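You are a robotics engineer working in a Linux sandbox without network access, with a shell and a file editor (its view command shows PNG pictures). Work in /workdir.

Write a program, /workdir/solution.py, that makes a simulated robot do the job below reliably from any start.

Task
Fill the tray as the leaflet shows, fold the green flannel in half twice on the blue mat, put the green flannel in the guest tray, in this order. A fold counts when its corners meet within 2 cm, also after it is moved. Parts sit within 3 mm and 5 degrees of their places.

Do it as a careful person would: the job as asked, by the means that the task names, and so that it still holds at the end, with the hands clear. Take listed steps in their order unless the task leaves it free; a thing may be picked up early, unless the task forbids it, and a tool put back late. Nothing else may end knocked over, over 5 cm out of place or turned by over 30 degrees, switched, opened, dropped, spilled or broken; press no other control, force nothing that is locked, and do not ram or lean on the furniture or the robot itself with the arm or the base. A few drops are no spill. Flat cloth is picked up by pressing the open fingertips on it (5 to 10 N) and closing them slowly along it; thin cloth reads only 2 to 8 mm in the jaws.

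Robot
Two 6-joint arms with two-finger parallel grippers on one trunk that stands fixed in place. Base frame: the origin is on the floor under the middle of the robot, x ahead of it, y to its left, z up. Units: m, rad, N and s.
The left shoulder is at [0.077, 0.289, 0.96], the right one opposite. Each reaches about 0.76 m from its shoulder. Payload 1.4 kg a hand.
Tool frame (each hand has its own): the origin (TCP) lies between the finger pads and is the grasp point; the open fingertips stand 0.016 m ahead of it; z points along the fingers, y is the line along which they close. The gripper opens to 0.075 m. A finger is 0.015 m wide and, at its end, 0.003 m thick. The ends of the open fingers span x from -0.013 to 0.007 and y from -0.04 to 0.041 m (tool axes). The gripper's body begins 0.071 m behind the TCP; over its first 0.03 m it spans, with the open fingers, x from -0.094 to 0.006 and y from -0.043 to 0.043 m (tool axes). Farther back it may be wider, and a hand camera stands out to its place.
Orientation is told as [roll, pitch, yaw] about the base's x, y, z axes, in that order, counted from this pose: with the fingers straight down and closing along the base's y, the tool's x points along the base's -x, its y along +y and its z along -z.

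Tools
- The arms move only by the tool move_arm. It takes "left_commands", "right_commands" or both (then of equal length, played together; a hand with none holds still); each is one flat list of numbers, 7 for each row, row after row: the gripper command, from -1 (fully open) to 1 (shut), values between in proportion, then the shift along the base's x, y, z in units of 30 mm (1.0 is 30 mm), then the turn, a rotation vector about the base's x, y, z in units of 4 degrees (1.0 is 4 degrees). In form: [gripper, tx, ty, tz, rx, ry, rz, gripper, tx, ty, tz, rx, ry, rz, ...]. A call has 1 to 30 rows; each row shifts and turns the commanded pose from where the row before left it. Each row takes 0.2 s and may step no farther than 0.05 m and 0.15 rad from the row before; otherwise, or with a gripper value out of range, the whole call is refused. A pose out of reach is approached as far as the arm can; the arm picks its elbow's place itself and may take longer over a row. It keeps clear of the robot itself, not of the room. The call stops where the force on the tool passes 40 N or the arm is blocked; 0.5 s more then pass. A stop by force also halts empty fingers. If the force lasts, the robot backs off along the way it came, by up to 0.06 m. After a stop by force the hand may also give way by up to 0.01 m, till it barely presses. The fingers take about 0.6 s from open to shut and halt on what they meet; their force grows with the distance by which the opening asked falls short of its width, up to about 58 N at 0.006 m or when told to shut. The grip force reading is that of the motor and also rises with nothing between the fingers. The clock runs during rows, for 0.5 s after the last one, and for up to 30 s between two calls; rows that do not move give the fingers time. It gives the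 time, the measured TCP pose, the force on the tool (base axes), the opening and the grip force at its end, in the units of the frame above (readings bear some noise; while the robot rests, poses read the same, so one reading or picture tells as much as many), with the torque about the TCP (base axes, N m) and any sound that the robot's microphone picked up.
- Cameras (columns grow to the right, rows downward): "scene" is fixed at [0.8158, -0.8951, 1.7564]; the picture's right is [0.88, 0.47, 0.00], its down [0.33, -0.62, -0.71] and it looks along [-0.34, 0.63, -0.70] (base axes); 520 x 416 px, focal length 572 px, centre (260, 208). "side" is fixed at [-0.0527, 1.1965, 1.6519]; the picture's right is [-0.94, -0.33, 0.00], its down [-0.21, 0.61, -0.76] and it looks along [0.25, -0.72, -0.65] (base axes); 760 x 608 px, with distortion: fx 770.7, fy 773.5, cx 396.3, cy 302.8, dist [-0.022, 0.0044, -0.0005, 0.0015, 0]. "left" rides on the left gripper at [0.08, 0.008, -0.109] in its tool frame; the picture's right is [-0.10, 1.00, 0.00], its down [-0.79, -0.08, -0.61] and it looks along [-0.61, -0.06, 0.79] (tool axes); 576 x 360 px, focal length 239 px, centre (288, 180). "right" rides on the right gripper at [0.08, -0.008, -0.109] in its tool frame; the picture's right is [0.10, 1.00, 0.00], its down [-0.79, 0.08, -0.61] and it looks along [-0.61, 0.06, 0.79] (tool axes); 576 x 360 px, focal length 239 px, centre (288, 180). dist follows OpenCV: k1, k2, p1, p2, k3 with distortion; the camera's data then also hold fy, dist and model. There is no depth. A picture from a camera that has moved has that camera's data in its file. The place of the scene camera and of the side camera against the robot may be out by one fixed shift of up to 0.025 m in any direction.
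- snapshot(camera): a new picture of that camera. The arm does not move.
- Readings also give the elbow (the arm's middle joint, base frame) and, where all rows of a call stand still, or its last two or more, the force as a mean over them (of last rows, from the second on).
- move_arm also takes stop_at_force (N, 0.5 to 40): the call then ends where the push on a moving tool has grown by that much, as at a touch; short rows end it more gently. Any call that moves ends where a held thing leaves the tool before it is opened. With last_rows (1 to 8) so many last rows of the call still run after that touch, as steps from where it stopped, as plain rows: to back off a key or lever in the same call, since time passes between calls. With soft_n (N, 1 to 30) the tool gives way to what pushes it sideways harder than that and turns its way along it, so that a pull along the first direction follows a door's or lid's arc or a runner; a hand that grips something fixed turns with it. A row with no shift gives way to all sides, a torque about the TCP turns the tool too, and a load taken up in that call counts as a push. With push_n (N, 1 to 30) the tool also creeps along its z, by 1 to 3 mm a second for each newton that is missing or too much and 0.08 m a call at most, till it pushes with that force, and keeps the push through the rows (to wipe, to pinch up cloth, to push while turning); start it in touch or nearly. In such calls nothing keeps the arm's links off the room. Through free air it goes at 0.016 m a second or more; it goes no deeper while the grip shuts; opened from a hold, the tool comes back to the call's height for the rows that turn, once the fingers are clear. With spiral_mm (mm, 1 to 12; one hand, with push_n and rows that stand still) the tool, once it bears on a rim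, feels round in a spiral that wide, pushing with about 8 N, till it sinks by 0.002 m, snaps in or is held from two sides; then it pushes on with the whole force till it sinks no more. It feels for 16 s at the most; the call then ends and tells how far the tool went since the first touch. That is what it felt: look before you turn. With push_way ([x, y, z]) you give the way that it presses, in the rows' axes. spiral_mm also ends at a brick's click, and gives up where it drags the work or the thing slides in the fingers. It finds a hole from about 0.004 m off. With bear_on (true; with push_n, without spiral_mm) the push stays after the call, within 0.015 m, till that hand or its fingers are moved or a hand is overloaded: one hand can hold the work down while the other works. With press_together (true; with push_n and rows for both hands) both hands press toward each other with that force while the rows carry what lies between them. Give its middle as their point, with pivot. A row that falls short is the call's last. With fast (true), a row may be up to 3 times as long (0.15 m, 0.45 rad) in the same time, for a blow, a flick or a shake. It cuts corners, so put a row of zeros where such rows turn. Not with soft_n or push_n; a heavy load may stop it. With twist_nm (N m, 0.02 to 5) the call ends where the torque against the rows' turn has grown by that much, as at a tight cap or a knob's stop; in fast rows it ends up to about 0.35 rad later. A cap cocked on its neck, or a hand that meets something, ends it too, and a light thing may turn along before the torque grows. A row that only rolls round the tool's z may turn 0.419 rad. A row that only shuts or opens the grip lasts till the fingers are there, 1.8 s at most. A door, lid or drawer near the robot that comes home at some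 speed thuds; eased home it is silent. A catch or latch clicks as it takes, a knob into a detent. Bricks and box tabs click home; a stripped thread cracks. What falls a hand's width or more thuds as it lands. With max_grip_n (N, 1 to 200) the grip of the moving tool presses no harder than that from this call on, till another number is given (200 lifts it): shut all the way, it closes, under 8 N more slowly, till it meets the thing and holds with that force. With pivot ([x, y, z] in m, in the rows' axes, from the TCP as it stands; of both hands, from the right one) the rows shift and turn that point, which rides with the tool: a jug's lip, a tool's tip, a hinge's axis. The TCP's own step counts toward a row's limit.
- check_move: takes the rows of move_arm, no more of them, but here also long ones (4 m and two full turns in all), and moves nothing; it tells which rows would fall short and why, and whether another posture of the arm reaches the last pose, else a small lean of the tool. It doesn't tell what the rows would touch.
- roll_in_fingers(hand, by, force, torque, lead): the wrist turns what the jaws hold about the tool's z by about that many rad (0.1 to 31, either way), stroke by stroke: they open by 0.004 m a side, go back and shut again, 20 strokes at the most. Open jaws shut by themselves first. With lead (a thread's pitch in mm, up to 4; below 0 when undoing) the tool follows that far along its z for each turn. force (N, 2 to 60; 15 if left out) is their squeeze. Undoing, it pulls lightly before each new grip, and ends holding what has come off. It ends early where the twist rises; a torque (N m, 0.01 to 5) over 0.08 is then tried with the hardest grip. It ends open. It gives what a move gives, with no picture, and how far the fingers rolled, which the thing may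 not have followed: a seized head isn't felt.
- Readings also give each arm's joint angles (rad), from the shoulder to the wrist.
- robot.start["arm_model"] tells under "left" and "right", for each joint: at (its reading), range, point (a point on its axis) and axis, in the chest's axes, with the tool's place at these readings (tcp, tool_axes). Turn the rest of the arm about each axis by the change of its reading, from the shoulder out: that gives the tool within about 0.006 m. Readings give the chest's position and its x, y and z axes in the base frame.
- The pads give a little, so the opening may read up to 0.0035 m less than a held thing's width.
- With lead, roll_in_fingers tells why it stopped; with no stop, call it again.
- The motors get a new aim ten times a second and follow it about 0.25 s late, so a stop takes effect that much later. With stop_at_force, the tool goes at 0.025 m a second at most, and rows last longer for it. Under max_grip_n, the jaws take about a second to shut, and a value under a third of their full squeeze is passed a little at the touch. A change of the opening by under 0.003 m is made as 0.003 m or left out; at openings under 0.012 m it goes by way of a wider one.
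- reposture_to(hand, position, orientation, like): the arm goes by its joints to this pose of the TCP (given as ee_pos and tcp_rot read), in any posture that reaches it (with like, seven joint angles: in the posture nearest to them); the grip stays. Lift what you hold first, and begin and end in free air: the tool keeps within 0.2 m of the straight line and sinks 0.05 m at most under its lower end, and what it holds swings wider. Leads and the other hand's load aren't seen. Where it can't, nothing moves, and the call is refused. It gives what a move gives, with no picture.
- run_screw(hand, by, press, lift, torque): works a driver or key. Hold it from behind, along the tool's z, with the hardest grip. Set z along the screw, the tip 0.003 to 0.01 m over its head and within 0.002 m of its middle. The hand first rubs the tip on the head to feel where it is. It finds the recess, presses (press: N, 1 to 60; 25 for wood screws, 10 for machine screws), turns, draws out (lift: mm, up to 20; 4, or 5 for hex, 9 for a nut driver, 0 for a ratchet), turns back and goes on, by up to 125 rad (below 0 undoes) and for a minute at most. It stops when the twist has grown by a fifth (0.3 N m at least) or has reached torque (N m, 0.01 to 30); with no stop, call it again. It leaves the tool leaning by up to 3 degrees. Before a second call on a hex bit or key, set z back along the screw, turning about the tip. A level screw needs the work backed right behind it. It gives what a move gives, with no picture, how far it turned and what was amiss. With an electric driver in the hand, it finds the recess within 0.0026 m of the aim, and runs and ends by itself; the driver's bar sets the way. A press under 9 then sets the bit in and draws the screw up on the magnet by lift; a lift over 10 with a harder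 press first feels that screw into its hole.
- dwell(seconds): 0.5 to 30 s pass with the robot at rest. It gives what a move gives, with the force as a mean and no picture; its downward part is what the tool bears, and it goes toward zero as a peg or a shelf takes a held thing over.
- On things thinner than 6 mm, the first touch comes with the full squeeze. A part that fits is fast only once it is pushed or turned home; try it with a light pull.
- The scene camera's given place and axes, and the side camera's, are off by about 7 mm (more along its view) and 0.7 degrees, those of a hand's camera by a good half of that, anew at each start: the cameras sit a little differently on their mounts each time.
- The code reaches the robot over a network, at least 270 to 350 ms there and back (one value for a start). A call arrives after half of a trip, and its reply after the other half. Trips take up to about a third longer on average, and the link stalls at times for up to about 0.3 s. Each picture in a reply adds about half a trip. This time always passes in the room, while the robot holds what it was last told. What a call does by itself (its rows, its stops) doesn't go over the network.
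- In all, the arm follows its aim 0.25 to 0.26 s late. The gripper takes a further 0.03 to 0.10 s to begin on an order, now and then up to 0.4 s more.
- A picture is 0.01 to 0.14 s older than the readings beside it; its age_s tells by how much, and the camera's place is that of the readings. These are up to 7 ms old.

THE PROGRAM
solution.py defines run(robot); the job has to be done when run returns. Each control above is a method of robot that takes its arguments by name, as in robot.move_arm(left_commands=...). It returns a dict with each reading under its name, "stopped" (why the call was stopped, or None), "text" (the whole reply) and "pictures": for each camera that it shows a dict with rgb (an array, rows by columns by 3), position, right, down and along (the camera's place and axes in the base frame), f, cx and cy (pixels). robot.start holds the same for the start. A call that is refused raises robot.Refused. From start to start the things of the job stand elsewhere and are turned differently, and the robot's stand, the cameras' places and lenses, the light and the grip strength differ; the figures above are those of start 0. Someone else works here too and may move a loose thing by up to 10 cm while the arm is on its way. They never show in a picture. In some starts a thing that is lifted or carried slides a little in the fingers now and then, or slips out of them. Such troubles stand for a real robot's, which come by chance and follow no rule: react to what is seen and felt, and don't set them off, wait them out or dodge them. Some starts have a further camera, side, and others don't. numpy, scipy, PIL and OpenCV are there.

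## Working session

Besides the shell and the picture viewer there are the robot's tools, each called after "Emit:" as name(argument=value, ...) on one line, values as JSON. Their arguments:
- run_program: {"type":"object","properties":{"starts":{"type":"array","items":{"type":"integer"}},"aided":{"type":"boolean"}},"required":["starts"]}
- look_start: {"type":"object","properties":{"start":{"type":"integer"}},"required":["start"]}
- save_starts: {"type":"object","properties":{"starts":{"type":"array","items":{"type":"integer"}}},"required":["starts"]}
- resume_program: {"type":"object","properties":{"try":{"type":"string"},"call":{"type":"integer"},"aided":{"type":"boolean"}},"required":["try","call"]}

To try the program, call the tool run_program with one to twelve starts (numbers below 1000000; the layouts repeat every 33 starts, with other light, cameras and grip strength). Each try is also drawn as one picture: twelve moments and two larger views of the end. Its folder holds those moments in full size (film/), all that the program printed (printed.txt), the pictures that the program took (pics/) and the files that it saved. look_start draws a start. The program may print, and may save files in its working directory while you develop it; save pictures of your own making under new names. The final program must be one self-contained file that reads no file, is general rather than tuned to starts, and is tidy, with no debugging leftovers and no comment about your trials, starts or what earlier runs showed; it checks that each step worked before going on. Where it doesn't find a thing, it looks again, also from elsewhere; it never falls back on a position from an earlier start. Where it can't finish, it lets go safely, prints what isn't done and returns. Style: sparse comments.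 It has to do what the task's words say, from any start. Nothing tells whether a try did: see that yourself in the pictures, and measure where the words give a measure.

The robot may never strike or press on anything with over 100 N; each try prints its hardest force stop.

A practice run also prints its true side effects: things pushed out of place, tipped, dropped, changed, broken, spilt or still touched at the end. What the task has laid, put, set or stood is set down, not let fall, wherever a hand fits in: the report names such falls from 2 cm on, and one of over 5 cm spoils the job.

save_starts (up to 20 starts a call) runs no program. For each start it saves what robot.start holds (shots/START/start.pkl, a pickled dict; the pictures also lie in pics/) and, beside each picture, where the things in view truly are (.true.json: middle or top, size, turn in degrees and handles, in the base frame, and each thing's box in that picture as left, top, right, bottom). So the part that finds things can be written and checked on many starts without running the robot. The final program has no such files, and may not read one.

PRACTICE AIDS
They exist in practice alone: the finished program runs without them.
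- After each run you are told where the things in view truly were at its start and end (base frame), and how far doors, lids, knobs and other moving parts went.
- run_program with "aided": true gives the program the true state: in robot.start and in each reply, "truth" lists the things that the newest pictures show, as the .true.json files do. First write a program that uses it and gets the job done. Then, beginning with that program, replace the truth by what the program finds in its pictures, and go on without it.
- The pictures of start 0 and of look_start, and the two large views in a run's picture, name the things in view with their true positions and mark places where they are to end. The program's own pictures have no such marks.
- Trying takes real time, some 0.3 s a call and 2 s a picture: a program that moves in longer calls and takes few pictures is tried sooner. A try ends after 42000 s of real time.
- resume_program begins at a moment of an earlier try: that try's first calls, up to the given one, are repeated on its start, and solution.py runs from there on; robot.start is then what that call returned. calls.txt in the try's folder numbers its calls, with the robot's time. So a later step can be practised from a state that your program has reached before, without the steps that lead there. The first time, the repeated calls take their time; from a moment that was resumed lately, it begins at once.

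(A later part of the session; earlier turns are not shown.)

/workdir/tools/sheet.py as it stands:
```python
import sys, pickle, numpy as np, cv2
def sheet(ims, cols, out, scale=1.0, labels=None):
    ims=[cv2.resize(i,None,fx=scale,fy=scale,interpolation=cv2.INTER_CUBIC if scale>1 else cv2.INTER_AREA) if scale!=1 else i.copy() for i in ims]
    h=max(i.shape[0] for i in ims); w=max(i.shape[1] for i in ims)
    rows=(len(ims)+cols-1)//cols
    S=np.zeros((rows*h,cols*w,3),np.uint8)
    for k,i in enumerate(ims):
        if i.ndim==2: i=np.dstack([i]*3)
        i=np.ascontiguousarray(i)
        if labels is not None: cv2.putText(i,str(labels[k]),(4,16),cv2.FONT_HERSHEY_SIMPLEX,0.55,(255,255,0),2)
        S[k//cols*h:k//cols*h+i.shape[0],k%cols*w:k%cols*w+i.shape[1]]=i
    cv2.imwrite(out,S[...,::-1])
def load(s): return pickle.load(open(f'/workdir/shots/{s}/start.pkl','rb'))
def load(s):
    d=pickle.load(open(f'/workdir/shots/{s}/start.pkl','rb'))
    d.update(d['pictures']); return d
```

View /workdir/v/scene0.png

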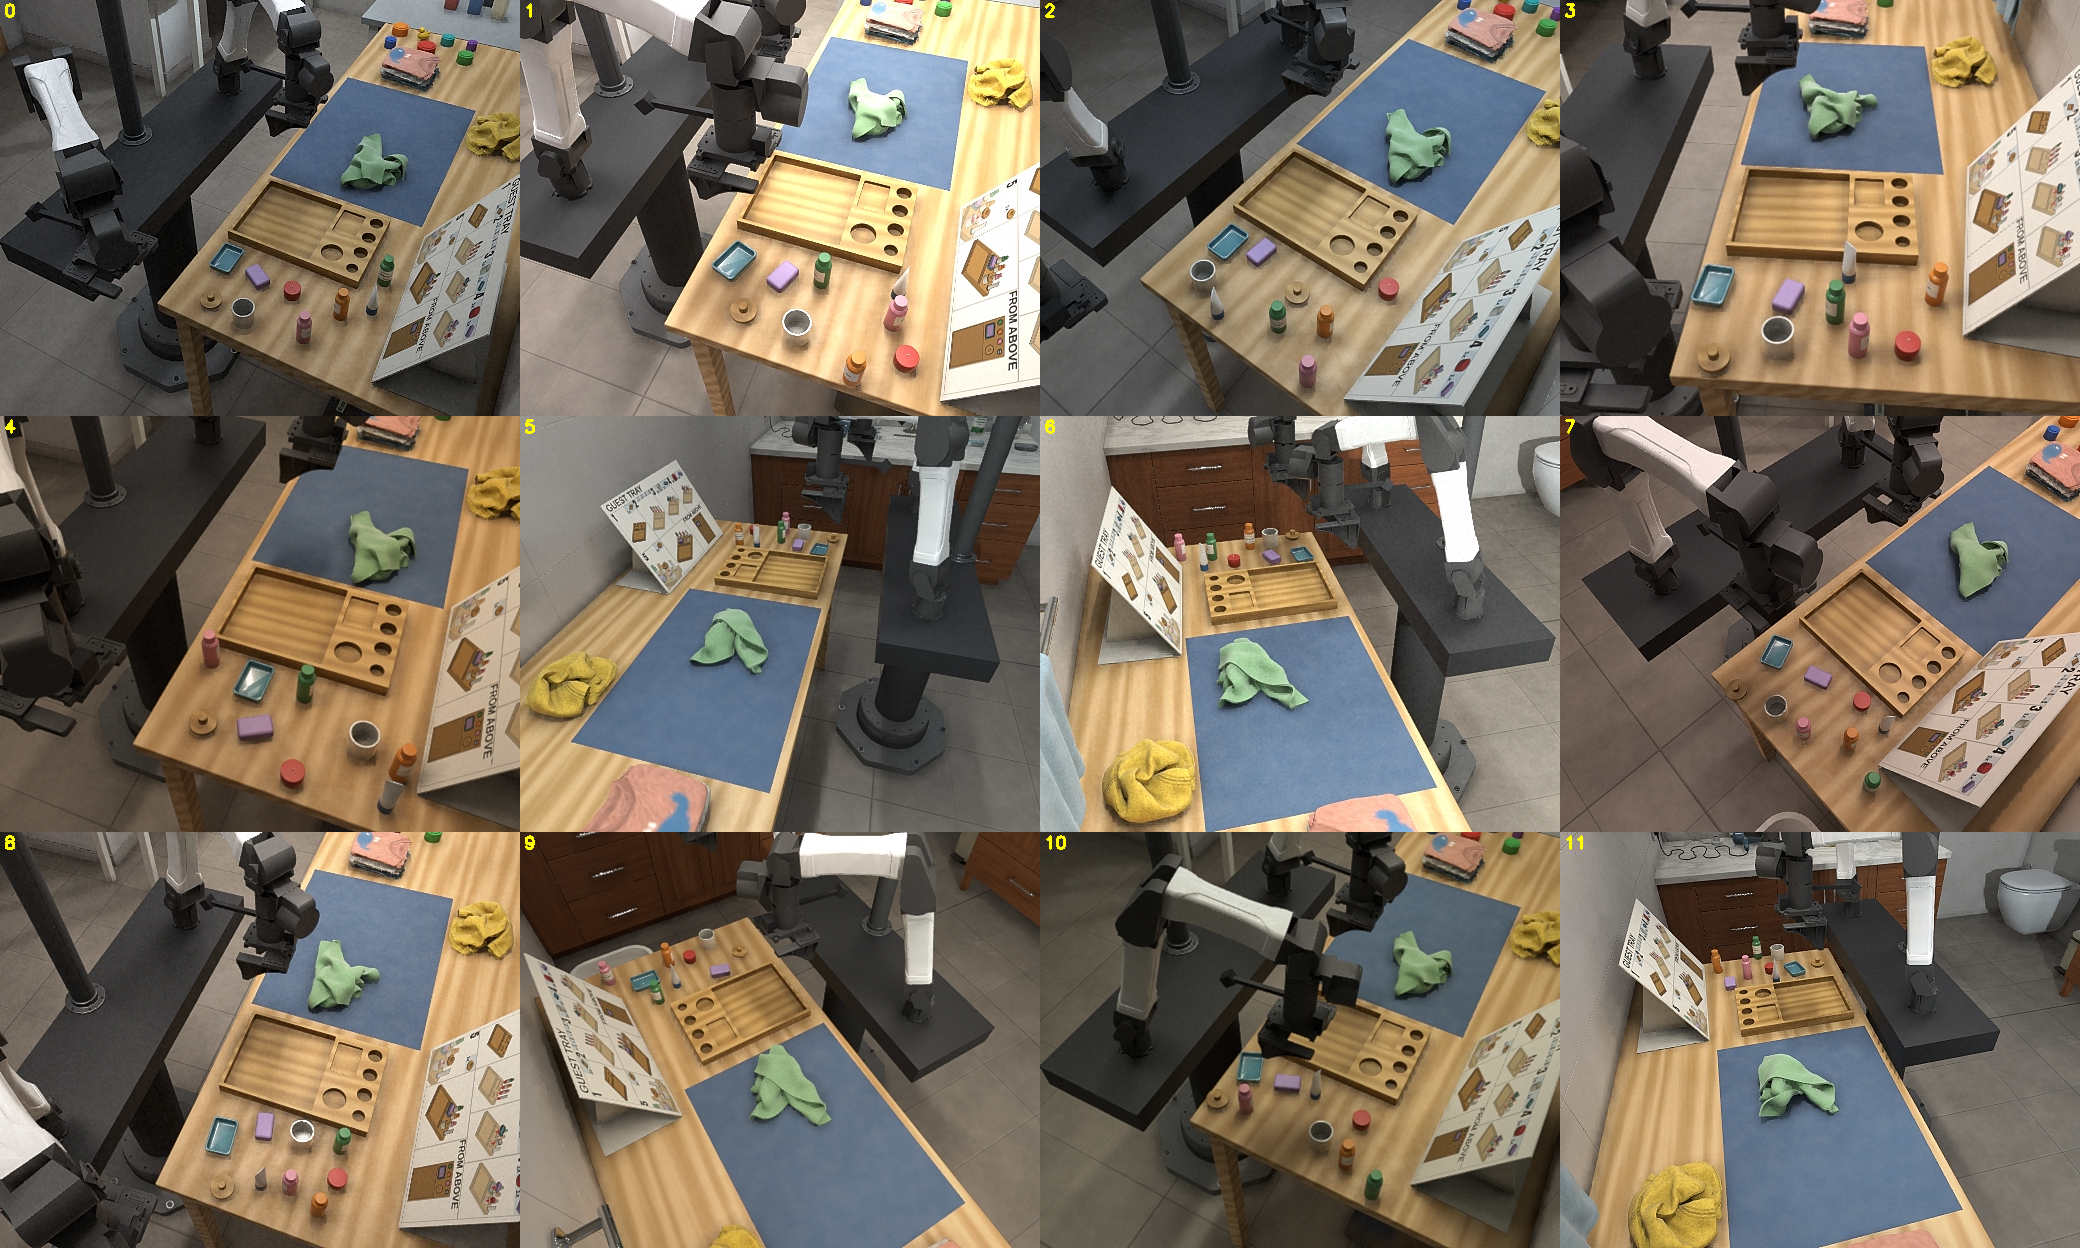

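```bash
cd /workdir; cat >> tools/sheet.py <<'E'
import json,glob
def truth(s):
    T={}
    for f in glob.glob(f'/workdir/shots/{s}/pics/*.true.json'):
        for t in json.load(open(f))['things']:
            n=t['name']+('_top' if 'top' in t and t['name']=='guest tray' else '')
            T.setdefault(n,t)
    return T
E
python3 -c "
import sys; sys.path.insert(0,'tools')
from sheet import *
for s in range(40):
    T=truth(s)
    print(s,'tray',T['guest tray']['centre'],T['guest tray']['yaw'],T['guest tray']['size'],'mat',T['blue mat']['top'],T['blue mat']['yaw'],'fl',T['green flannel']['centre'],T['green flannel']['lies_open'], len(T))
import collections
A=collections.defaultdict(list)
for s in range(40):
    for n,t in truth(s).items():
        if 'centre' in t: A[n].append(t['centre']+t.get('size',[0,0,0])+[t.get('tilt',0)])
for n,a in A.items():
    a=np.array(a); print(n,len(a),a.min(0),a.max(0))
"
```

```text
0 tray [0.455, 0.0, 0.754] -90.0 [0.216, 0.33, 0.028] mat [0.48, 0.425, 0.74] 90.0 fl [0.51, 0.286, 0.764] 0.22 13
1 tray [0.505, -0.1, 0.754] -90.0 [0.216, 0.33, 0.028] mat [0.53, 0.325, 0.74] 90.0 fl [0.526, 0.249, 0.764] 0.21 13
2 tray [0.405, -0.05, 0.754] -90.0 [0.216, 0.33, 0.028] mat [0.43, 0.375, 0.74] 90.0 fl [0.465, 0.23, 0.764] 0.23 13
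3 tray [0.455, 0.0, 0.754] -90.0 [0.216, 0.33, 0.028] mat [0.48, 0.425, 0.74] 90.0 fl [0.446, 0.345, 0.764] 0.23 13
4 tray [0.455, -0.1, 0.754] -90.0 [0.216, 0.33, 0.028] mat [0.48, 0.325, 0.74] 90.0 fl [0.526, 0.157, 0.764] 0.21 13
5 tray [0.505, 0.05, 0.754] -90.0 [0.216, 0.33, 0.028] mat [0.53, 0.475, 0.74] 90.0 fl [0.527, 0.393, 0.766] 0.26 13
6 tray [0.455, -0.05, 0.754] -90.0 [0.216, 0.33, 0.028] mat [0.48, 0.375, 0.74] 90.0 fl [0.557, 0.279, 0.763] 0.24 13
7 tray [0.455, 0.0, 0.754] -90.0 [0.216, 0.33, 0.028] mat [0.48, 0.425, 0.74] 90.0 fl [0.475, 0.352, 0.765] 0.23 13
8 tray [0.455, 0.05, 0.754] -90.0 [0.216, 0.33, 0.028] mat [0.48, 0.475, 0.74] 90.0 fl [0.451, 0.326, 0.764] 0.24 13
9 tray [0.405, 0.0, 0.754] -90.0 [0.216, 0.33, 0.028] mat [0.43, 0.425, 0.74] 90.0 fl [0.425, 0.26, 0.763] 0.24 13
10 tray [0.405, 0.0, 0.754] -90.0 [0.216, 0.33, 0.028] mat [0.43, 0.425, 0.74] 90.0 fl [0.469, 0.302, 0.764] 0.21 13
11 tray [0.355, 0.05, 0.754] -90.0 [0.216, 0.33, 0.028] mat [0.38, 0.475, 0.74] 90.0 fl [0.429, 0.385, 0.767] 0.22 13
12 tray [0.455, -0.1, 0.754] -90.0 [0.216, 0.33, 0.028] mat [0.48, 0.325, 0.74] 90.0 fl [0.451, 0.213, 0.764] 0.21 13
13 tray [0.505, -0.1, 0.754] -90.0 [0.216, 0.33, 0.028] mat [0.53, 0.325, 0.74] 90.0 fl [0.568, 0.205, 0.764] 0.22 13
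14 tray [0.405, 0.0, 0.754] -90.0 [0.216, 0.33, 0.028] mat [0.43, 0.425, 0.74] 90.0 fl [0.42, 0.279, 0.763] 0.22 14
15 tray [0.355, 0.1, 0.754] -90.0 [0.216, 0.33, 0.028] mat [0.38, 0.525, 0.74] 90.0 fl [0.456, 0.425, 0.765] 0.24 13
16 tray [0.455, -0.05, 0.754] -90.0 [0.216, 0.33, 0.028] mat [0.48, 0.375, 0.74] 90.0 fl [0.431, 0.221, 0.765] 0.24 13
17 tray [0.455, 0.05, 0.754] -90.0 [0.216, 0.33, 0.028] mat [0.48, 0.475, 0.74] 90.0 fl [0.415, 0.357, 0.763] 0.23 13
18 tray [0.405, -0.1, 0.754] -90.0 [0.216, 0.33, 0.028] mat [0.43, 0.325, 0.74] 90.0 fl [0.48, 0.215, 0.763] 0.24 13
19 tray [0.455, -0.1, 0.754] -90.0 [0.216, 0.33, 0.028] mat [0.48, 0.325, 0.74] 90.0 fl [0.422, 0.2, 0.763] 0.24 13
20 tray [0.355, 0.05, 0.754] -90.0 [0.216, 0.33, 0.028] mat [0.38, 0.475, 0.74] 90.0 fl [0.345, 0.362, 0.763] 0.24 13
21 tray [0.455, 0.05, 0.754] -90.0 [0.216, 0.33, 0.028] mat [0.48, 0.475, 0.74] 90.0 fl [0.555, 0.359, 0.762] 0.24 13
22 tray [0.405, 0.0, 0.754] -90.0 [0.216, 0.33, 0.028] mat [0.43, 0.425, 0.74] 90.0 fl [0.479, 0.306, 0.763] 0.25 13
23 tray [0.455, -0.05, 0.754] -90.0 [0.216, 0.33, 0.028] mat [0.48, 0.375, 0.74] 90.0 fl [0.497, 0.212, 0.763] 0.24 13
24 tray [0.505, -0.05, 0.754] -90.0 [0.216, 0.33, 0.028] mat [0.53, 0.375, 0.74] 90.0 fl [0.51, 0.26, 0.763] 0.23 13
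25 tray [0.455, -0.05, 0.754] -90.0 [0.216, 0.33, 0.028] mat [0.48, 0.375, 0.74] 90.0 fl [0.511, 0.299, 0.764] 0.22 13
26 tray [0.405, -0.05, 0.754] -90.0 [0.216, 0.33, 0.028] mat [0.43, 0.375, 0.74] 90.0 fl [0.451, 0.264, 0.763] 0.24 13
27 tray [0.405, 0.1, 0.754] -90.0 [0.216, 0.33, 0.028] mat [0.43, 0.525, 0.74] 90.0 fl [0.411, 0.392, 0.765] 0.22 13
28 tray [0.505, -0.05, 0.754] -90.0 [0.216, 0.33, 0.028] mat [0.53, 0.375, 0.74] 90.0 fl [0.602, 0.266, 0.761] 0.26 13
29 tray [0.455, 0.0, 0.754] -90.0 [0.216, 0.33, 0.028] mat [0.48, 0.425, 0.74] 90.0 fl [0.519, 0.288, 0.765] 0.22 13
30 tray [0.505, -0.05, 0.754] -90.0 [0.216, 0.33, 0.028] mat [0.53, 0.375, 0.74] 90.0 fl [0.557, 0.307, 0.763] 0.23 13
31 tray [0.455, 0.1, 0.754] -90.0 [0.216, 0.33, 0.028] mat [0.48, 0.525, 0.74] 90.0 fl [0.427, 0.426, 0.763] 0.24 13
32 tray [0.455, 0.05, 0.754] -90.0 [0.216, 0.33, 0.028] mat [0.48, 0.475, 0.74] 90.0 fl [0.436, 0.388, 0.763] 0.25 13
33 tray [0.455, 0.0, 0.754] -90.0 [0.216, 0.33, 0.028] mat [0.48, 0.425, 0.74] 90.0 fl [0.51, 0.286, 0.764] 0.22 13
34 tray [0.505, -0.1, 0.754] -90.0 [0.216, 0.33, 0.028] mat [0.53, 0.325, 0.74] 90.0 fl [0.526, 0.249, 0.764] 0.21 13
35 tray [0.405, -0.05, 0.754] -90.0 [0.216, 0.33, 0.028] mat [0.43, 0.375, 0.74] 90.0 fl [0.465, 0.23, 0.764] 0.23 13
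36 tray [0.455, 0.0, 0.754] -90.0 [0.216, 0.33, 0.028] mat [0.48, 0.425, 0.74] 90.0 fl [0.446, 0.345, 0.764] 0.23 13
37 tray [0.455, -0.1, 0.754] -90.0 [0.216, 0.33, 0.028] mat [0.48, 0.325, 0.74] 90.0 fl [0.526, 0.157, 0.764] 0.21 13
38 tray [0.505, 0.05, 0.754] -90.0 [0.216, 0.33, 0.028] mat [0.53, 0.475, 0.74] 90.0 fl [0.526, 0.393, 0.766] 0.26 13
39 tray [0.455, -0.05, 0.754] -90.0 [0.216, 0.33, 0.028] mat [0.48, 0.375, 0.74] 90.0 fl [0.557, 0.279, 0.763] 0.24 13
green mini bottle 40 [ 0.226 -0.378  0.781  0.03   0.03   0.082  0.   ] [ 0.667 -0.061  0.781  0.03   0.03   0.082  0.   ]
orange mini bottle 40 [ 0.381 -0.428  0.781  0.03   0.03   0.082  0.   ] [ 0.724 -0.065  0.781  0.03   0.03   0.082  0.   ]
pink mini bottle 40 [ 0.194 -0.385  0.781  0.03   0.03   0.082  0.   ] [ 0.686 -0.047  0.781  0.03   0.03   0.082  0.   ]
mini toothpaste 40 [ 0.359 -0.404  0.782  0.028  0.024  0.084  0.   ] [0.676 0.07  0.782 0.028 0.024 0.084 0.   ]
teal dish 40 [ 0.219 -0.333  0.749  0.078  0.054  0.018  0.   ] [ 0.597 -0.072  0.749  0.078  0.054  0.018  0.   ]
lilac soap 40 [ 0.201 -0.352  0.751  0.058  0.036  0.022  0.   ] [ 0.649 -0.084  0.751  0.058  0.036  0.022  0.   ]
china pot 40 [ 0.3   -0.433  0.762  0.048  0.048  0.045  0.   ] [ 0.615 -0.091  0.762  0.048  0.048  0.045  0.   ]
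red votive candle 40 [ 0.391 -0.409  0.754  0.038  0.038  0.027  0.   ] [ 0.706 -0.053  0.754  0.038  0.038  0.027  0.   ]
bamboo lid 40 [ 0.22  -0.4    0.753  0.048  0.048  0.027  0.   ] [ 0.516 -0.13   0.753  0.048  0.048  0.027  0.   ]
green flannel 40 [0.345 0.157 0.761 0.    0.    0.    0.   ] [0.602 0.426 0.767 0.    0.    0.    0.   ]
guest tray 40 [ 0.355 -0.1    0.754  0.216  0.33   0.028  0.   ] [0.505 0.1   0.754 0.216 0.33  0.028 0.   ]
leaflet 1 [0.724 0.009 0.873 0.42  0.193 0.265 0.   ] [0.724 0.009 0.873 0.42  0.193 0.265 0.   ]
```

```bash
cd /workdir; python3 -c "
import sys; sys.path.insert(0,'tools')
from sheet import *
ss=range(0,12)
sheet([load(s)['side']['rgb'] for s in ss],4,f'v/side0.png',0.68,list(ss))
"
```

```text
(no output)
```

View /workdir/v/side0.png

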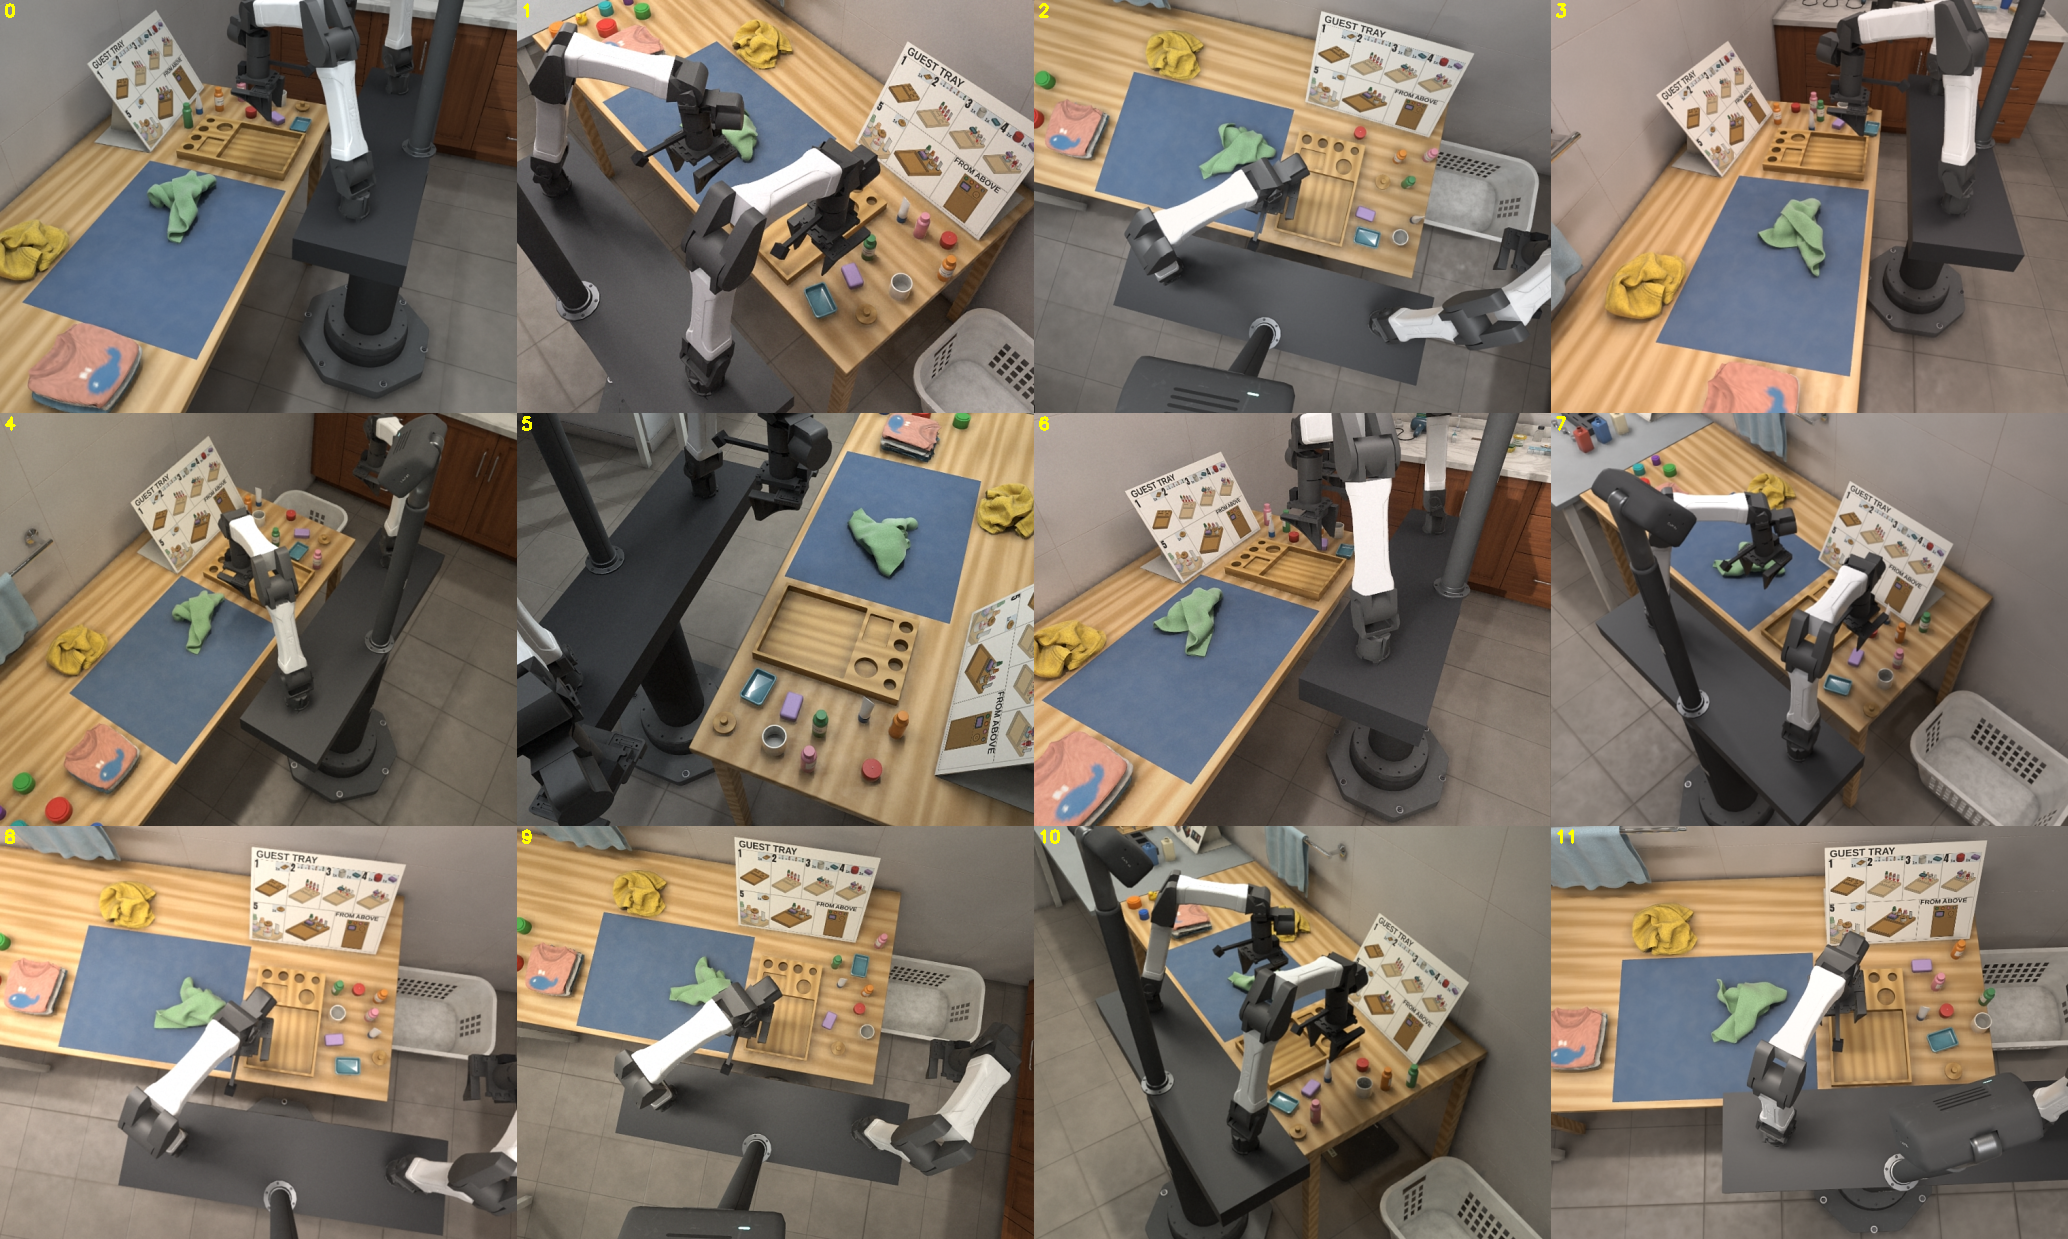

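```bash
cd /workdir; python3 -c "
import sys; sys.path.insert(0,'tools')
from sheet import *
print(truth(14)['leaflet'])
for s in (0,1,2,3,4,5): print(truth(s)['green flannel'])
"
cat > solution.py <<'E'
import numpy as np, time, pickle
from scipy.spatial.transform import Rotation as Rot
R0=np.diag([-1.,1,-1])
def rot(rpy): return Rot.from_euler('xyz',rpy).as_matrix()@R0
def run(robot):
    st=robot.start
    print(st.keys()); print([m for m in dir(robot) if not m.startswith('_')])
    cur={h:(np.array(st[h+'_ee_pos']),rot(st[h+'_tcp_rot'])) for h in ('left','right')}
    def go(h,p,rpy,g=-1,hold=2):
        p0,Ra=cur[h]; p=np.array(p,float); Rb=rot(rpy)
        d=p-p0; w=Rot.from_matrix(Rb@Ra.T).as_rotvec()
        n=int(max(np.ceil(np.linalg.norm(d)/0.04),np.ceil(np.linalg.norm(w)/0.12),1))
        rows=[g,*(d/n/0.03),*(w/n/np.radians(4))]*n+[g,0,0,0,0,0,0]*hold
        t=time.time()
        r=robot.move_arm(**{h+'_commands':[float(x) for x in rows]})
        print('want',p,rpy,'real',time.time()-t); print(r['text']); print(list(r['pictures']))
        cur[h]=(p,Rb)
        return r
    go('left',[0.3,0.35,1.05],[0,0,0])
    go('right',[0.45,-0.15,1.08],[0,-0.6,0])
    t=time.time(); r=robot.snapshot(camera='right'); print(time.time()-t, r['text'], r.keys())
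    go('right',[0.6,-0.1,1.04],[0,-0.7,0]); robot.snapshot(camera='right')
    go('right',[0.70,-0.2,1.02],[0,-0.7,0]); robot.snapshot(camera='right')
    go('right',[0.70,-0.1,1.02],[0,-0.7,0]); robot.snapshot(camera='right')
    go('right',[0.70,0.0,1.02],[0,-0.7,0]); robot.snapshot(camera='right')
E
```

```text
{'name': 'leaflet', 'centre': [0.724, 0.009, 0.873], 'size': [0.42, 0.193, 0.265], 'yaw': -83.0, 'tilt': 0, 'foot_top_z': [0.74, 1.005], 'box': [384, 77, 587, 292]}
{'name': 'green flannel', 'centre': [0.51, 0.286, 0.764], 'corners': [[0.446, 0.427, 0.744], [0.466, 0.184, 0.751], [0.554, 0.227, 0.76], [0.476, 0.428, 0.751]], 'top_z': 0.802, 'own_corners': [[0.596, 0.283, 0.748], [0.507, 0.253, 0.743], [0.554, 0.227, 0.76], [0.446, 0.427, 0.744]], 'lies_open': 0.22, 'box': [216, 250, 318, 358]}
{'name': 'green flannel', 'centre': [0.526, 0.249, 0.764], 'corners': [[0.437, 0.372, 0.743], [0.501, 0.144, 0.743], [0.589, 0.216, 0.75], [0.468, 0.377, 0.748]], 'top_z': 0.8, 'own_corners': [[0.609, 0.267, 0.748], [0.528, 0.223, 0.743], [0.589, 0.216, 0.75], [0.437, 0.372, 0.743]], 'lies_open': 0.21, 'box': [239, 160, 354, 237]}
{'name': 'green flannel', 'centre': [0.465, 0.23, 0.764], 'corners': [[0.343, 0.319, 0.743], [0.468, 0.12, 0.756], [0.532, 0.205, 0.761], [0.377, 0.34, 0.759]], 'top_z': 0.798, 'own_corners': [[0.541, 0.268, 0.754], [0.481, 0.2, 0.744], [0.532, 0.205, 0.761], [0.343, 0.319, 0.743]], 'lies_open': 0.23, 'box': [242, 181, 356, 264]}
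{'name': 'green flannel', 'centre': [0.446, 0.345, 0.764], 'corners': [[0.402, 0.262, 0.769], [0.421, 0.238, 0.759], [0.556, 0.386, 0.745], [0.371, 0.486, 0.749]], 'top_z': 0.805, 'own_corners': [[0.556, 0.386, 0.745], [0.446, 0.31, 0.744], [0.504, 0.294, 0.744], [0.371, 0.486, 0.749]], 'lies_open': 0.23, 'box': [304, 292, 403, 407]}
{'name': 'green flannel', 'centre': [0.526, 0.157, 0.764], 'corners': [[0.439, 0.28, 0.743], [0.501, 0.051, 0.743], [0.583, 0.119, 0.752], [0.479, 0.284, 0.76]], 'top_z': 0.8, 'own_corners': [[0.612, 0.175, 0.749], [0.527, 0.133, 0.743], [0.583, 0.119, 0.752], [0.439, 0.28, 0.743]], 'lies_open': 0.21, 'box': [253, 261, 331, 356]}
{'name': 'green flannel', 'centre': [0.527, 0.393, 0.766], 'corners': [[0.449, 0.382, 0.757], [0.574, 0.285, 0.757], [0.6, 0.493, 0.743], [0.418, 0.483, 0.743]], 'top_z': 0.81, 'own_corners': [[0.6, 0.493, 0.743], [0.539, 0.367, 0.743], [0.591, 0.388, 0.763], [0.418, 0.483, 0.743]], 'lies_open': 0.26, 'box': [485, 139, 590, 242]}
```

Emit:
run_program(starts=[0], aided=true)

```text
start 0: the program ran to its end; ended at 13 s after 11 calls; force stops 0; side effects: none; picture: runs/003_start0/film.png
truly, at the start (base frame, m): green mini bottle middle [0.665, -0.061, 0.781], turned 22.0 degrees; orange mini bottle middle [0.614, -0.189, 0.781], turned -105.0 degrees; pink mini bottle middle [0.569, -0.277, 0.781], turned 121.0 degrees; mini toothpaste middle [0.668, -0.148, 0.782], turned 118.0 degrees; teal dish middle [0.326, -0.172, 0.749], turned -90.0 degrees; lilac soap middle [0.413, -0.186, 0.751], turned -32.0 degrees; china pot middle [0.439, -0.294, 0.762], turned -32.0 degrees; red votive candle middle [0.5, -0.188, 0.754], turned 49.0 degrees; bamboo lid middle [0.354, -0.287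, 0.753], turned 105.0 degrees; green flannel middle [0.51, 0.286, 0.764], its own corners [[0.596, 0.283, 0.748], [0.507, 0.253, 0.743], [0.554, 0.227, 0.76], [0.446, 0.427, 0.744]], 22% lying open; blue mat top [0.48, 0.425, 0.74], turned 90.0 degrees; guest tray top [0.398, 0.0, 0.748], turned -90.0 degrees; guest tray middle [0.455, 0.0, 0.754], turned -90.0 degrees
truly, at the end (base frame, m): green mini bottle middle [0.665, -0.061, 0.781], turned 22.0 degrees; orange mini bottle middle [0.614, -0.189, 0.781], turned -105.0 degrees; pink mini bottle middle [0.569, -0.277, 0.781], turned 121.0 degrees; mini toothpaste middle [0.668, -0.148, 0.782], turned 118.0 degrees; teal dish middle [0.326, -0.172, 0.749], turned -90.0 degrees; lilac soap middle [0.413, -0.186, 0.751], turned -32.0 degrees; china pot middle [0.439, -0.294, 0.762], turned -32.0 degrees; red votive candle middle [0.5, -0.188, 0.754], turned 49.0 degrees; bamboo lid middle [0.354, -0.287, 0.753], turned 105.0 degrees; green flannel middle [0.51, 0.286, 0.764], its own corners [[0.596, 0.283, 0.748], [0.507, 0.253, 0.743], [0.554, 0.227, 0.76], [0.446, 0.427, 0.744]], 22% lying open; blue mat top [0.48, 0.425, 0.74], turned 90.0 degrees; guest tray top [0.398, 0.0, 0.748], turned -90.0 degrees; leaflet middle [0.812, -0.093, 0.873], turned -87.0 degrees; guest tray middle [0.455, 0.0, 0.754], turned -90.0 degrees
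.695, -0.002]
right_contact_force: [-1.0, -0.5, -0.9]
right_torque: [0.02, -0.02, -0.02]
right_opening: 0.075
right_grasp_force: 0.1
right_joint angles: [0.386, 0.935, 0.0, 0.29, 1.26, 1.815, 0.304]
right_elbow: [0.2749, -0.2131, 1.1169]
right hand out of reach, approached as far as the arm can: row 1 (row 1: the arm can't take that pose from this posture; short by 0.024 m and 0.0 rad)
right joints allow a turn about the tool's z of: [1.745, 0.0]
chest position: [-0.0, -0.0001, 0.96]
chest axes: [[1.0, 0.0, 0.0], [0.0, 1.0, 0.0], [0.0, 0.0, 1.0]]
[]
want [ 0.7  -0.1   1.02] [0, -0.7, 0] real 0.7263286113739014
t: 10.5
left_ee_pos: [0.3044, 0.3087, 1.0319]
left_tcp_rot: [0.01, -0.004, 0.002]
left_contact_force: [0.4, 0.3, -0.8]
left_torque: [0.04, -0.08, -0.02]
left_opening: 0.075
left_grasp_force: 0.1
left_joint angles: [-0.024, 0.077, 0.0, 1.538, 1.524, 1.581, -0.024]
left_elbow: [0.1, 0.301, 1.2232]
right_ee_pos: [0.5841, -0.1137, 1.0399]
right_tcp_rot: [-0.002, -0.693, 0.004]
right_contact_force: [-0.5, 0.3, 0.9]
right_torque: [0.04, -0.02, 0.02]
right_opening: 0.075
right_grasp_force: 0.0
right_joint angles: [0.391, 0.956, 0.0, 0.255, 1.276, 1.817, 0.305]
right_elbow: [0.2781, -0.21, 1.1121]
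right hand out of reach, approached as far as the arm can: row 1 (row 1: the arm can't take that pose from this posture; short by 0.03 m and 0.0 rad)
right joints allow a turn about the tool's z of: [1.745, 0.0]
chest position: [-0.0, -0.0001, 0.96]
chest axes: [[1.0, 0.0, 0.0], [0.0, 1.0, 0.0], [0.0, 0.0, 1.0]]
[]
want [0.7  0.   1.02] [0, -0.7, 0] real 0.5925378799438477
t: 12.0
left_ee_pos: [0.3044, 0.3087, 1.0319]
left_tcp_rot: [0.01, -0.004, 0.002]
left_contact_force: [1.4, 0.0, 0.8]
left_torque: [0.08, -0.07, 0.03]
left_opening: 0.075
left_grasp_force: 0.0
left_joint angles: [-0.024, 0.077, 0.0, 1.538, 1.524, 1.581, -0.024]
left_elbow: [0.1, 0.301, 1.2232]
right_ee_pos: [0.5829, -0.11, 1.0395]
right_tcp_rot: [0.0, -0.691, 0.007]
right_contact_force: [-0.5, -0.3, 1.0]
right_torque: [0.01, 0.04, 0.05]
right_opening: 0.075
right_grasp_force: 0.1
right_joint angles: [0.398, 0.965, 0.0, 0.236, 1.286, 1.817, 0.309]
right_elbow: [0.2791, -0.208, 1.1101]
right hand out of reach, approached as far as the arm can: row 1 (row 1: the arm can't take that pose from this posture; short by 0.031 m and 0.0 rad)
right joints allow a turn about the tool's z of: [1.745, 0.0]
chest position: [-0.0, -0.0001, 0.96]
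chest axes: [[1.0, 0.0, 0.0], [0.0, 1.0, 0.0], [0.0, 0.0, 1.0]]
[]
```

```bash
cd /workdir; ls -R runs/003_start0 | head -50; head -90 runs/003_start0/printed.txt | grep -v -e chest -e elbow -e torque; cat runs/003_start0/calls.txt | cut -c1-200
```

```text
runs/003_start0:
calls.txt
film
film.png
pics
printed.txt
solution.py

runs/003_start0/film:
00_0s.png
01_0s.png
02_5s.png
03_5s.png
04_5s.png
05_5s.png
06_11s.png
07_11s.png
08_11s.png
09_11s.png
10_13s.png
11_13s.png

runs/003_start0/pics:
000_left.json
000_left.png
000_right.json
000_right.png
000_scene.json
000_scene.png
000_side.json
000_side.png
004_right.json
004_right.png
006_right.json
006_right.png
008_right.json
008_right.png
011_right.json
011_right.png
013_right.json
013_right.png
['Refused', 'start']
want [0.3  0.35 1.05] [0, 0, 0] real 1.2529401779174805
t: 1.9
left_ee_pos: [0.3046, 0.3092, 1.0317]
left_tcp_rot: [0.01, -0.004, 0.002]
left_contact_force: [4.6, -1.0, 2.5]
left_opening: 0.075
left_grasp_force: 0.0
left_joint angles: [-0.026, 0.077, 0.0, 1.538, 1.522, 1.581, -0.024]
left hand out of reach, approached as far as the arm can: row 6 (row 6: joint 4 at its end (1 is at the shoulder); short by 0.009 m and 0.0 rad)
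right_ee_pos: [0.2552, -0.475, 0.983]
right_tcp_rot: [-0.022, 0.005, 0.0]
right_contact_force: [-0.3, -0.1, 0.7]
right_opening: 0.075
right_grasp_force: 0.1
right_joint angles: [-0.62, 0.082, 0.0, 1.73, 1.321, 1.592, -0.62]
left joints allow a turn about the tool's z of: [1.92, -1.92]
[]
want [ 0.45 -0.15  1.08] [0, -0.6, 0] real 1.9907066822052002
t: 5.2
left_ee_pos: [0.3044, 0.3087, 1.0317]
left_tcp_rot: [0.01, -0.002, 0.002]
left_contact_force: [1.0, -0.2, 0.1]
left_mean force: [0.77, 0.03, -0.62]
left_opening: 0.075
left_grasp_force: 0.1
left_joint angles: [-0.024, 0.077, 0.0, 1.538, 1.524, 1.581, -0.024]
right_ee_pos: [0.4478, -0.1508, 1.0795]
right_tcp_rot: [0.002, -0.597, 0.002]
right_contact_force: [-1.1, -0.1, -1.2]
right_mean force: [-1.23, -0.96, -1.47]
right_opening: 0.075
right_grasp_force: 0.0
right_joint angles: [0.422, 0.26, 0.0, 1.189, 1.138, 1.799, 0.354]
right joints allow a turn about the tool's z of: [1.745, -2.443]
[]
0.6130096912384033 taken dict_keys(['stopped', 'text', 'taken', 'truth', 'pictures'])
want [ 0.6  -0.1   1.04] [0, -0.7, 0] real 1.2213659286499023
t: 7.5
left_ee_pos: [0.3044, 0.3087, 1.0318]
left_tcp_rot: [0.01, -0.002, 0.002]
left_contact_force: [0.9, -0.3, -0.5]
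left_opening: 0.075
left_grasp_force: 0.1
left_joint angles: [-0.024, 0.077, 0.0, 1.538, 1.524, 1.581, -0.024]
right_ee_pos: [0.5778, -0.1068, 1.0394]
right_tcp_rot: [0.004, -0.681, 0.0]
right_contact_force: [-2.9, -0.9, -1.1]
right_opening: 0.075
right_grasp_force: 0.1
right_joint angles: [0.407, 0.93, 0.0, 0.304, 1.269, 1.819, 0.323]
right hand out of reach, approached as far as the arm can: row 5 (row 5: the arm can't take that pose from this posture; short by 0.022 m and 0.017 rad)
right joints allow a turn about the tool's z of: [0.175, 0.0]
[]
want [ 0.7  -0.2   1.02] [0, -0.7, 0] real 0.6008660793304443
t: 8.9
left_ee_pos: [0.3044, 0.3087, 1.0318]
left_tcp_rot: [0.01, -0.004, 0.002]
left_contact_force: [1.0, -0.2, -0.1]
left_opening: 0.075
left_grasp_force: 0.0
left_joint angles: [-0.024, 0.077, 0.0, 1.538, 1.524, 1.581, -0.024]
right_ee_pos: [0.5846, -0.1166, 1.0422]
right_tcp_rot: [0.0, -0.695, -0.002]
right_contact_force: [-1.0, -0.5, -0.9]
right_opening: 0.075
right_grasp_force: 0.1
right_joint angles: [0.386, 0.935, 0.0, 0.29, 1.26, 1.815, 0.304]
1 1.9 s move_arm
2 5.2 s move_arm
3 5.5 s snapshot
4 7.5 s move_arm
5 7.7 s snapshot
6 8.9 s move_arm
7 9.2 s snapshot
8 10.5 s move_arm
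9 10.8 s snapshot
10 12.0 s move_arm
11 12.3 s snapshot
```

```bash
cd /workdir; python3 -c "
import sys; sys.path.insert(0,'tools')
from sheet import *
ims=[cv2.imread(f'runs/003_start0/pics/{n}_right.png')[::-1,::-1,::-1] for n in ('004','006')]
sheet(ims,1,'v/a.png',2.5)
"
```

```text
(no output)
```

View /workdir/v/a.png

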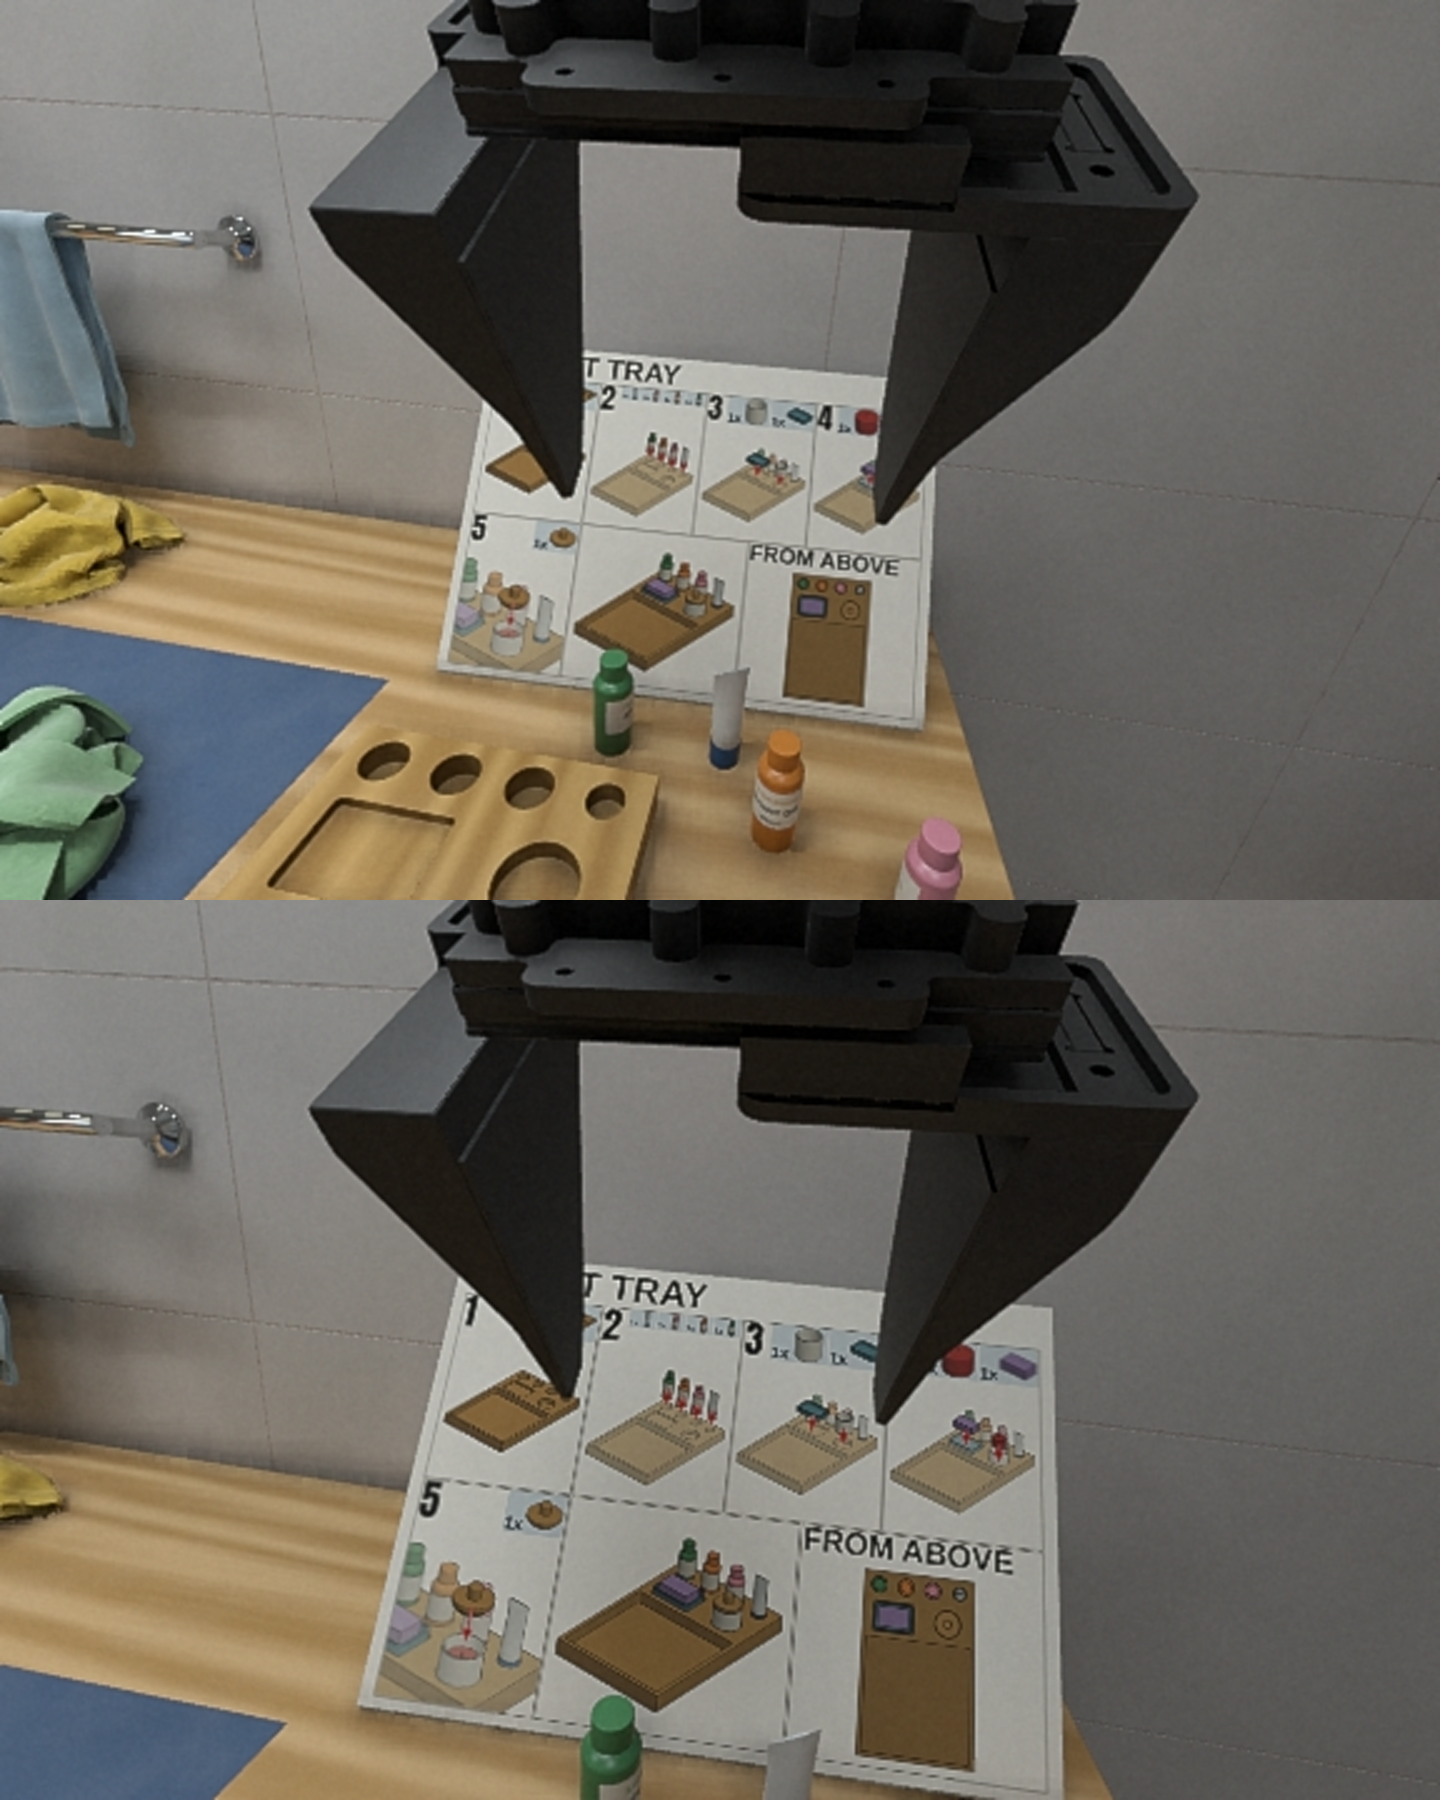

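```bash
cd /workdir; cat > tools/kin0.py <<'E'
import sys; sys.path.insert(0,'tools')
from sheet import *
from scipy.spatial.transform import Rotation as Rot
np.set_printoptions(precision=4,suppress=True,linewidth=150)
for s in (0,5,18):
  for h in ('left','right'):
    m=load(s)['arm_model'][h]
    P=np.array(m['point']);A=np.array(m['axis']);q=np.array(m['at']);tcp=np.array(m['tcp']);T=np.array(m['tool_axes']).T
    tgt=np.array([0,0,0,np.pi/2,np.pi/2,np.pi/2,0])
    for i in range(7):
        if i==2: continue
        R=Rot.from_rotvec(A[i]/np.linalg.norm(A[i])*(tgt[i]-q[i])).as_matrix()
        c=P[i].copy()
        P[i+1:]=(P[i+1:]-c)@R.T+c; A[i+1:]=A[i+1:]@R.T; tcp=R@(tcp-c)+c; T=R@T
    if s==0: print(h,np.hstack([P,A]))
    print(h,tcp,T.ravel())
E
python3 tools/kin0.py
```

```text
left [[ 0.06    0.3    -0.0409  0.      0.     -1.    ]
 [ 0.08    0.3     0.      0.0001  1.      0.    ]
 [ 0.08    0.3     0.      0.      0.      0.    ]
 [ 0.08    0.3     0.264   0.0001  1.     -0.    ]
 [ 0.325   0.2999  0.324   0.0001  1.     -0.    ]
 [ 0.3645  0.3     0.25    1.     -0.0001 -0.0002]
 [ 0.325   0.3     0.2147  0.0002  0.0001  1.    ]]
left [0.281  0.3    0.0837] [-1.      0.     -0.0002  0.      1.     -0.0001  0.0002 -0.     -1.    ]
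right [[ 0.06   -0.3    -0.0409  0.      0.      1.    ]
 [ 0.08   -0.2999  0.     -0.0001  1.      0.    ]
 [ 0.08   -0.2999  0.      0.      0.      0.    ]
 [ 0.08   -0.3     0.264  -0.0001  1.      0.    ]
 [ 0.325  -0.2999  0.324  -0.0001  1.      0.    ]
 [ 0.3644 -0.3     0.25   -1.     -0.0001  0.    ]
 [ 0.325  -0.2999  0.2148  0.     -0.0001 -1.    ]]
right [ 0.281  -0.3     0.0837] [-1.     -0.      0.     -0.      1.     -0.0001  0.     -0.0001 -1.    ]
left [0.281  0.3001 0.0836] [-1.     -0.0001 -0.     -0.0001  1.     -0.      0.     -0.     -1.    ]
right [ 0.281  -0.3     0.0837] [-1.      0.      0.0002  0.      1.      0.0001 -0.0001  0.0001 -1.    ]
left [0.281  0.3    0.0837] [-1.      0.0001  0.0001 -0.      1.     -0.0001 -0.     -0.0001 -1.    ]
right [ 0.281  -0.3001  0.0838] [-1.      0.0001  0.0001  0.0001  1.      0.0001 -0.0001  0.0001 -1.    ]
```

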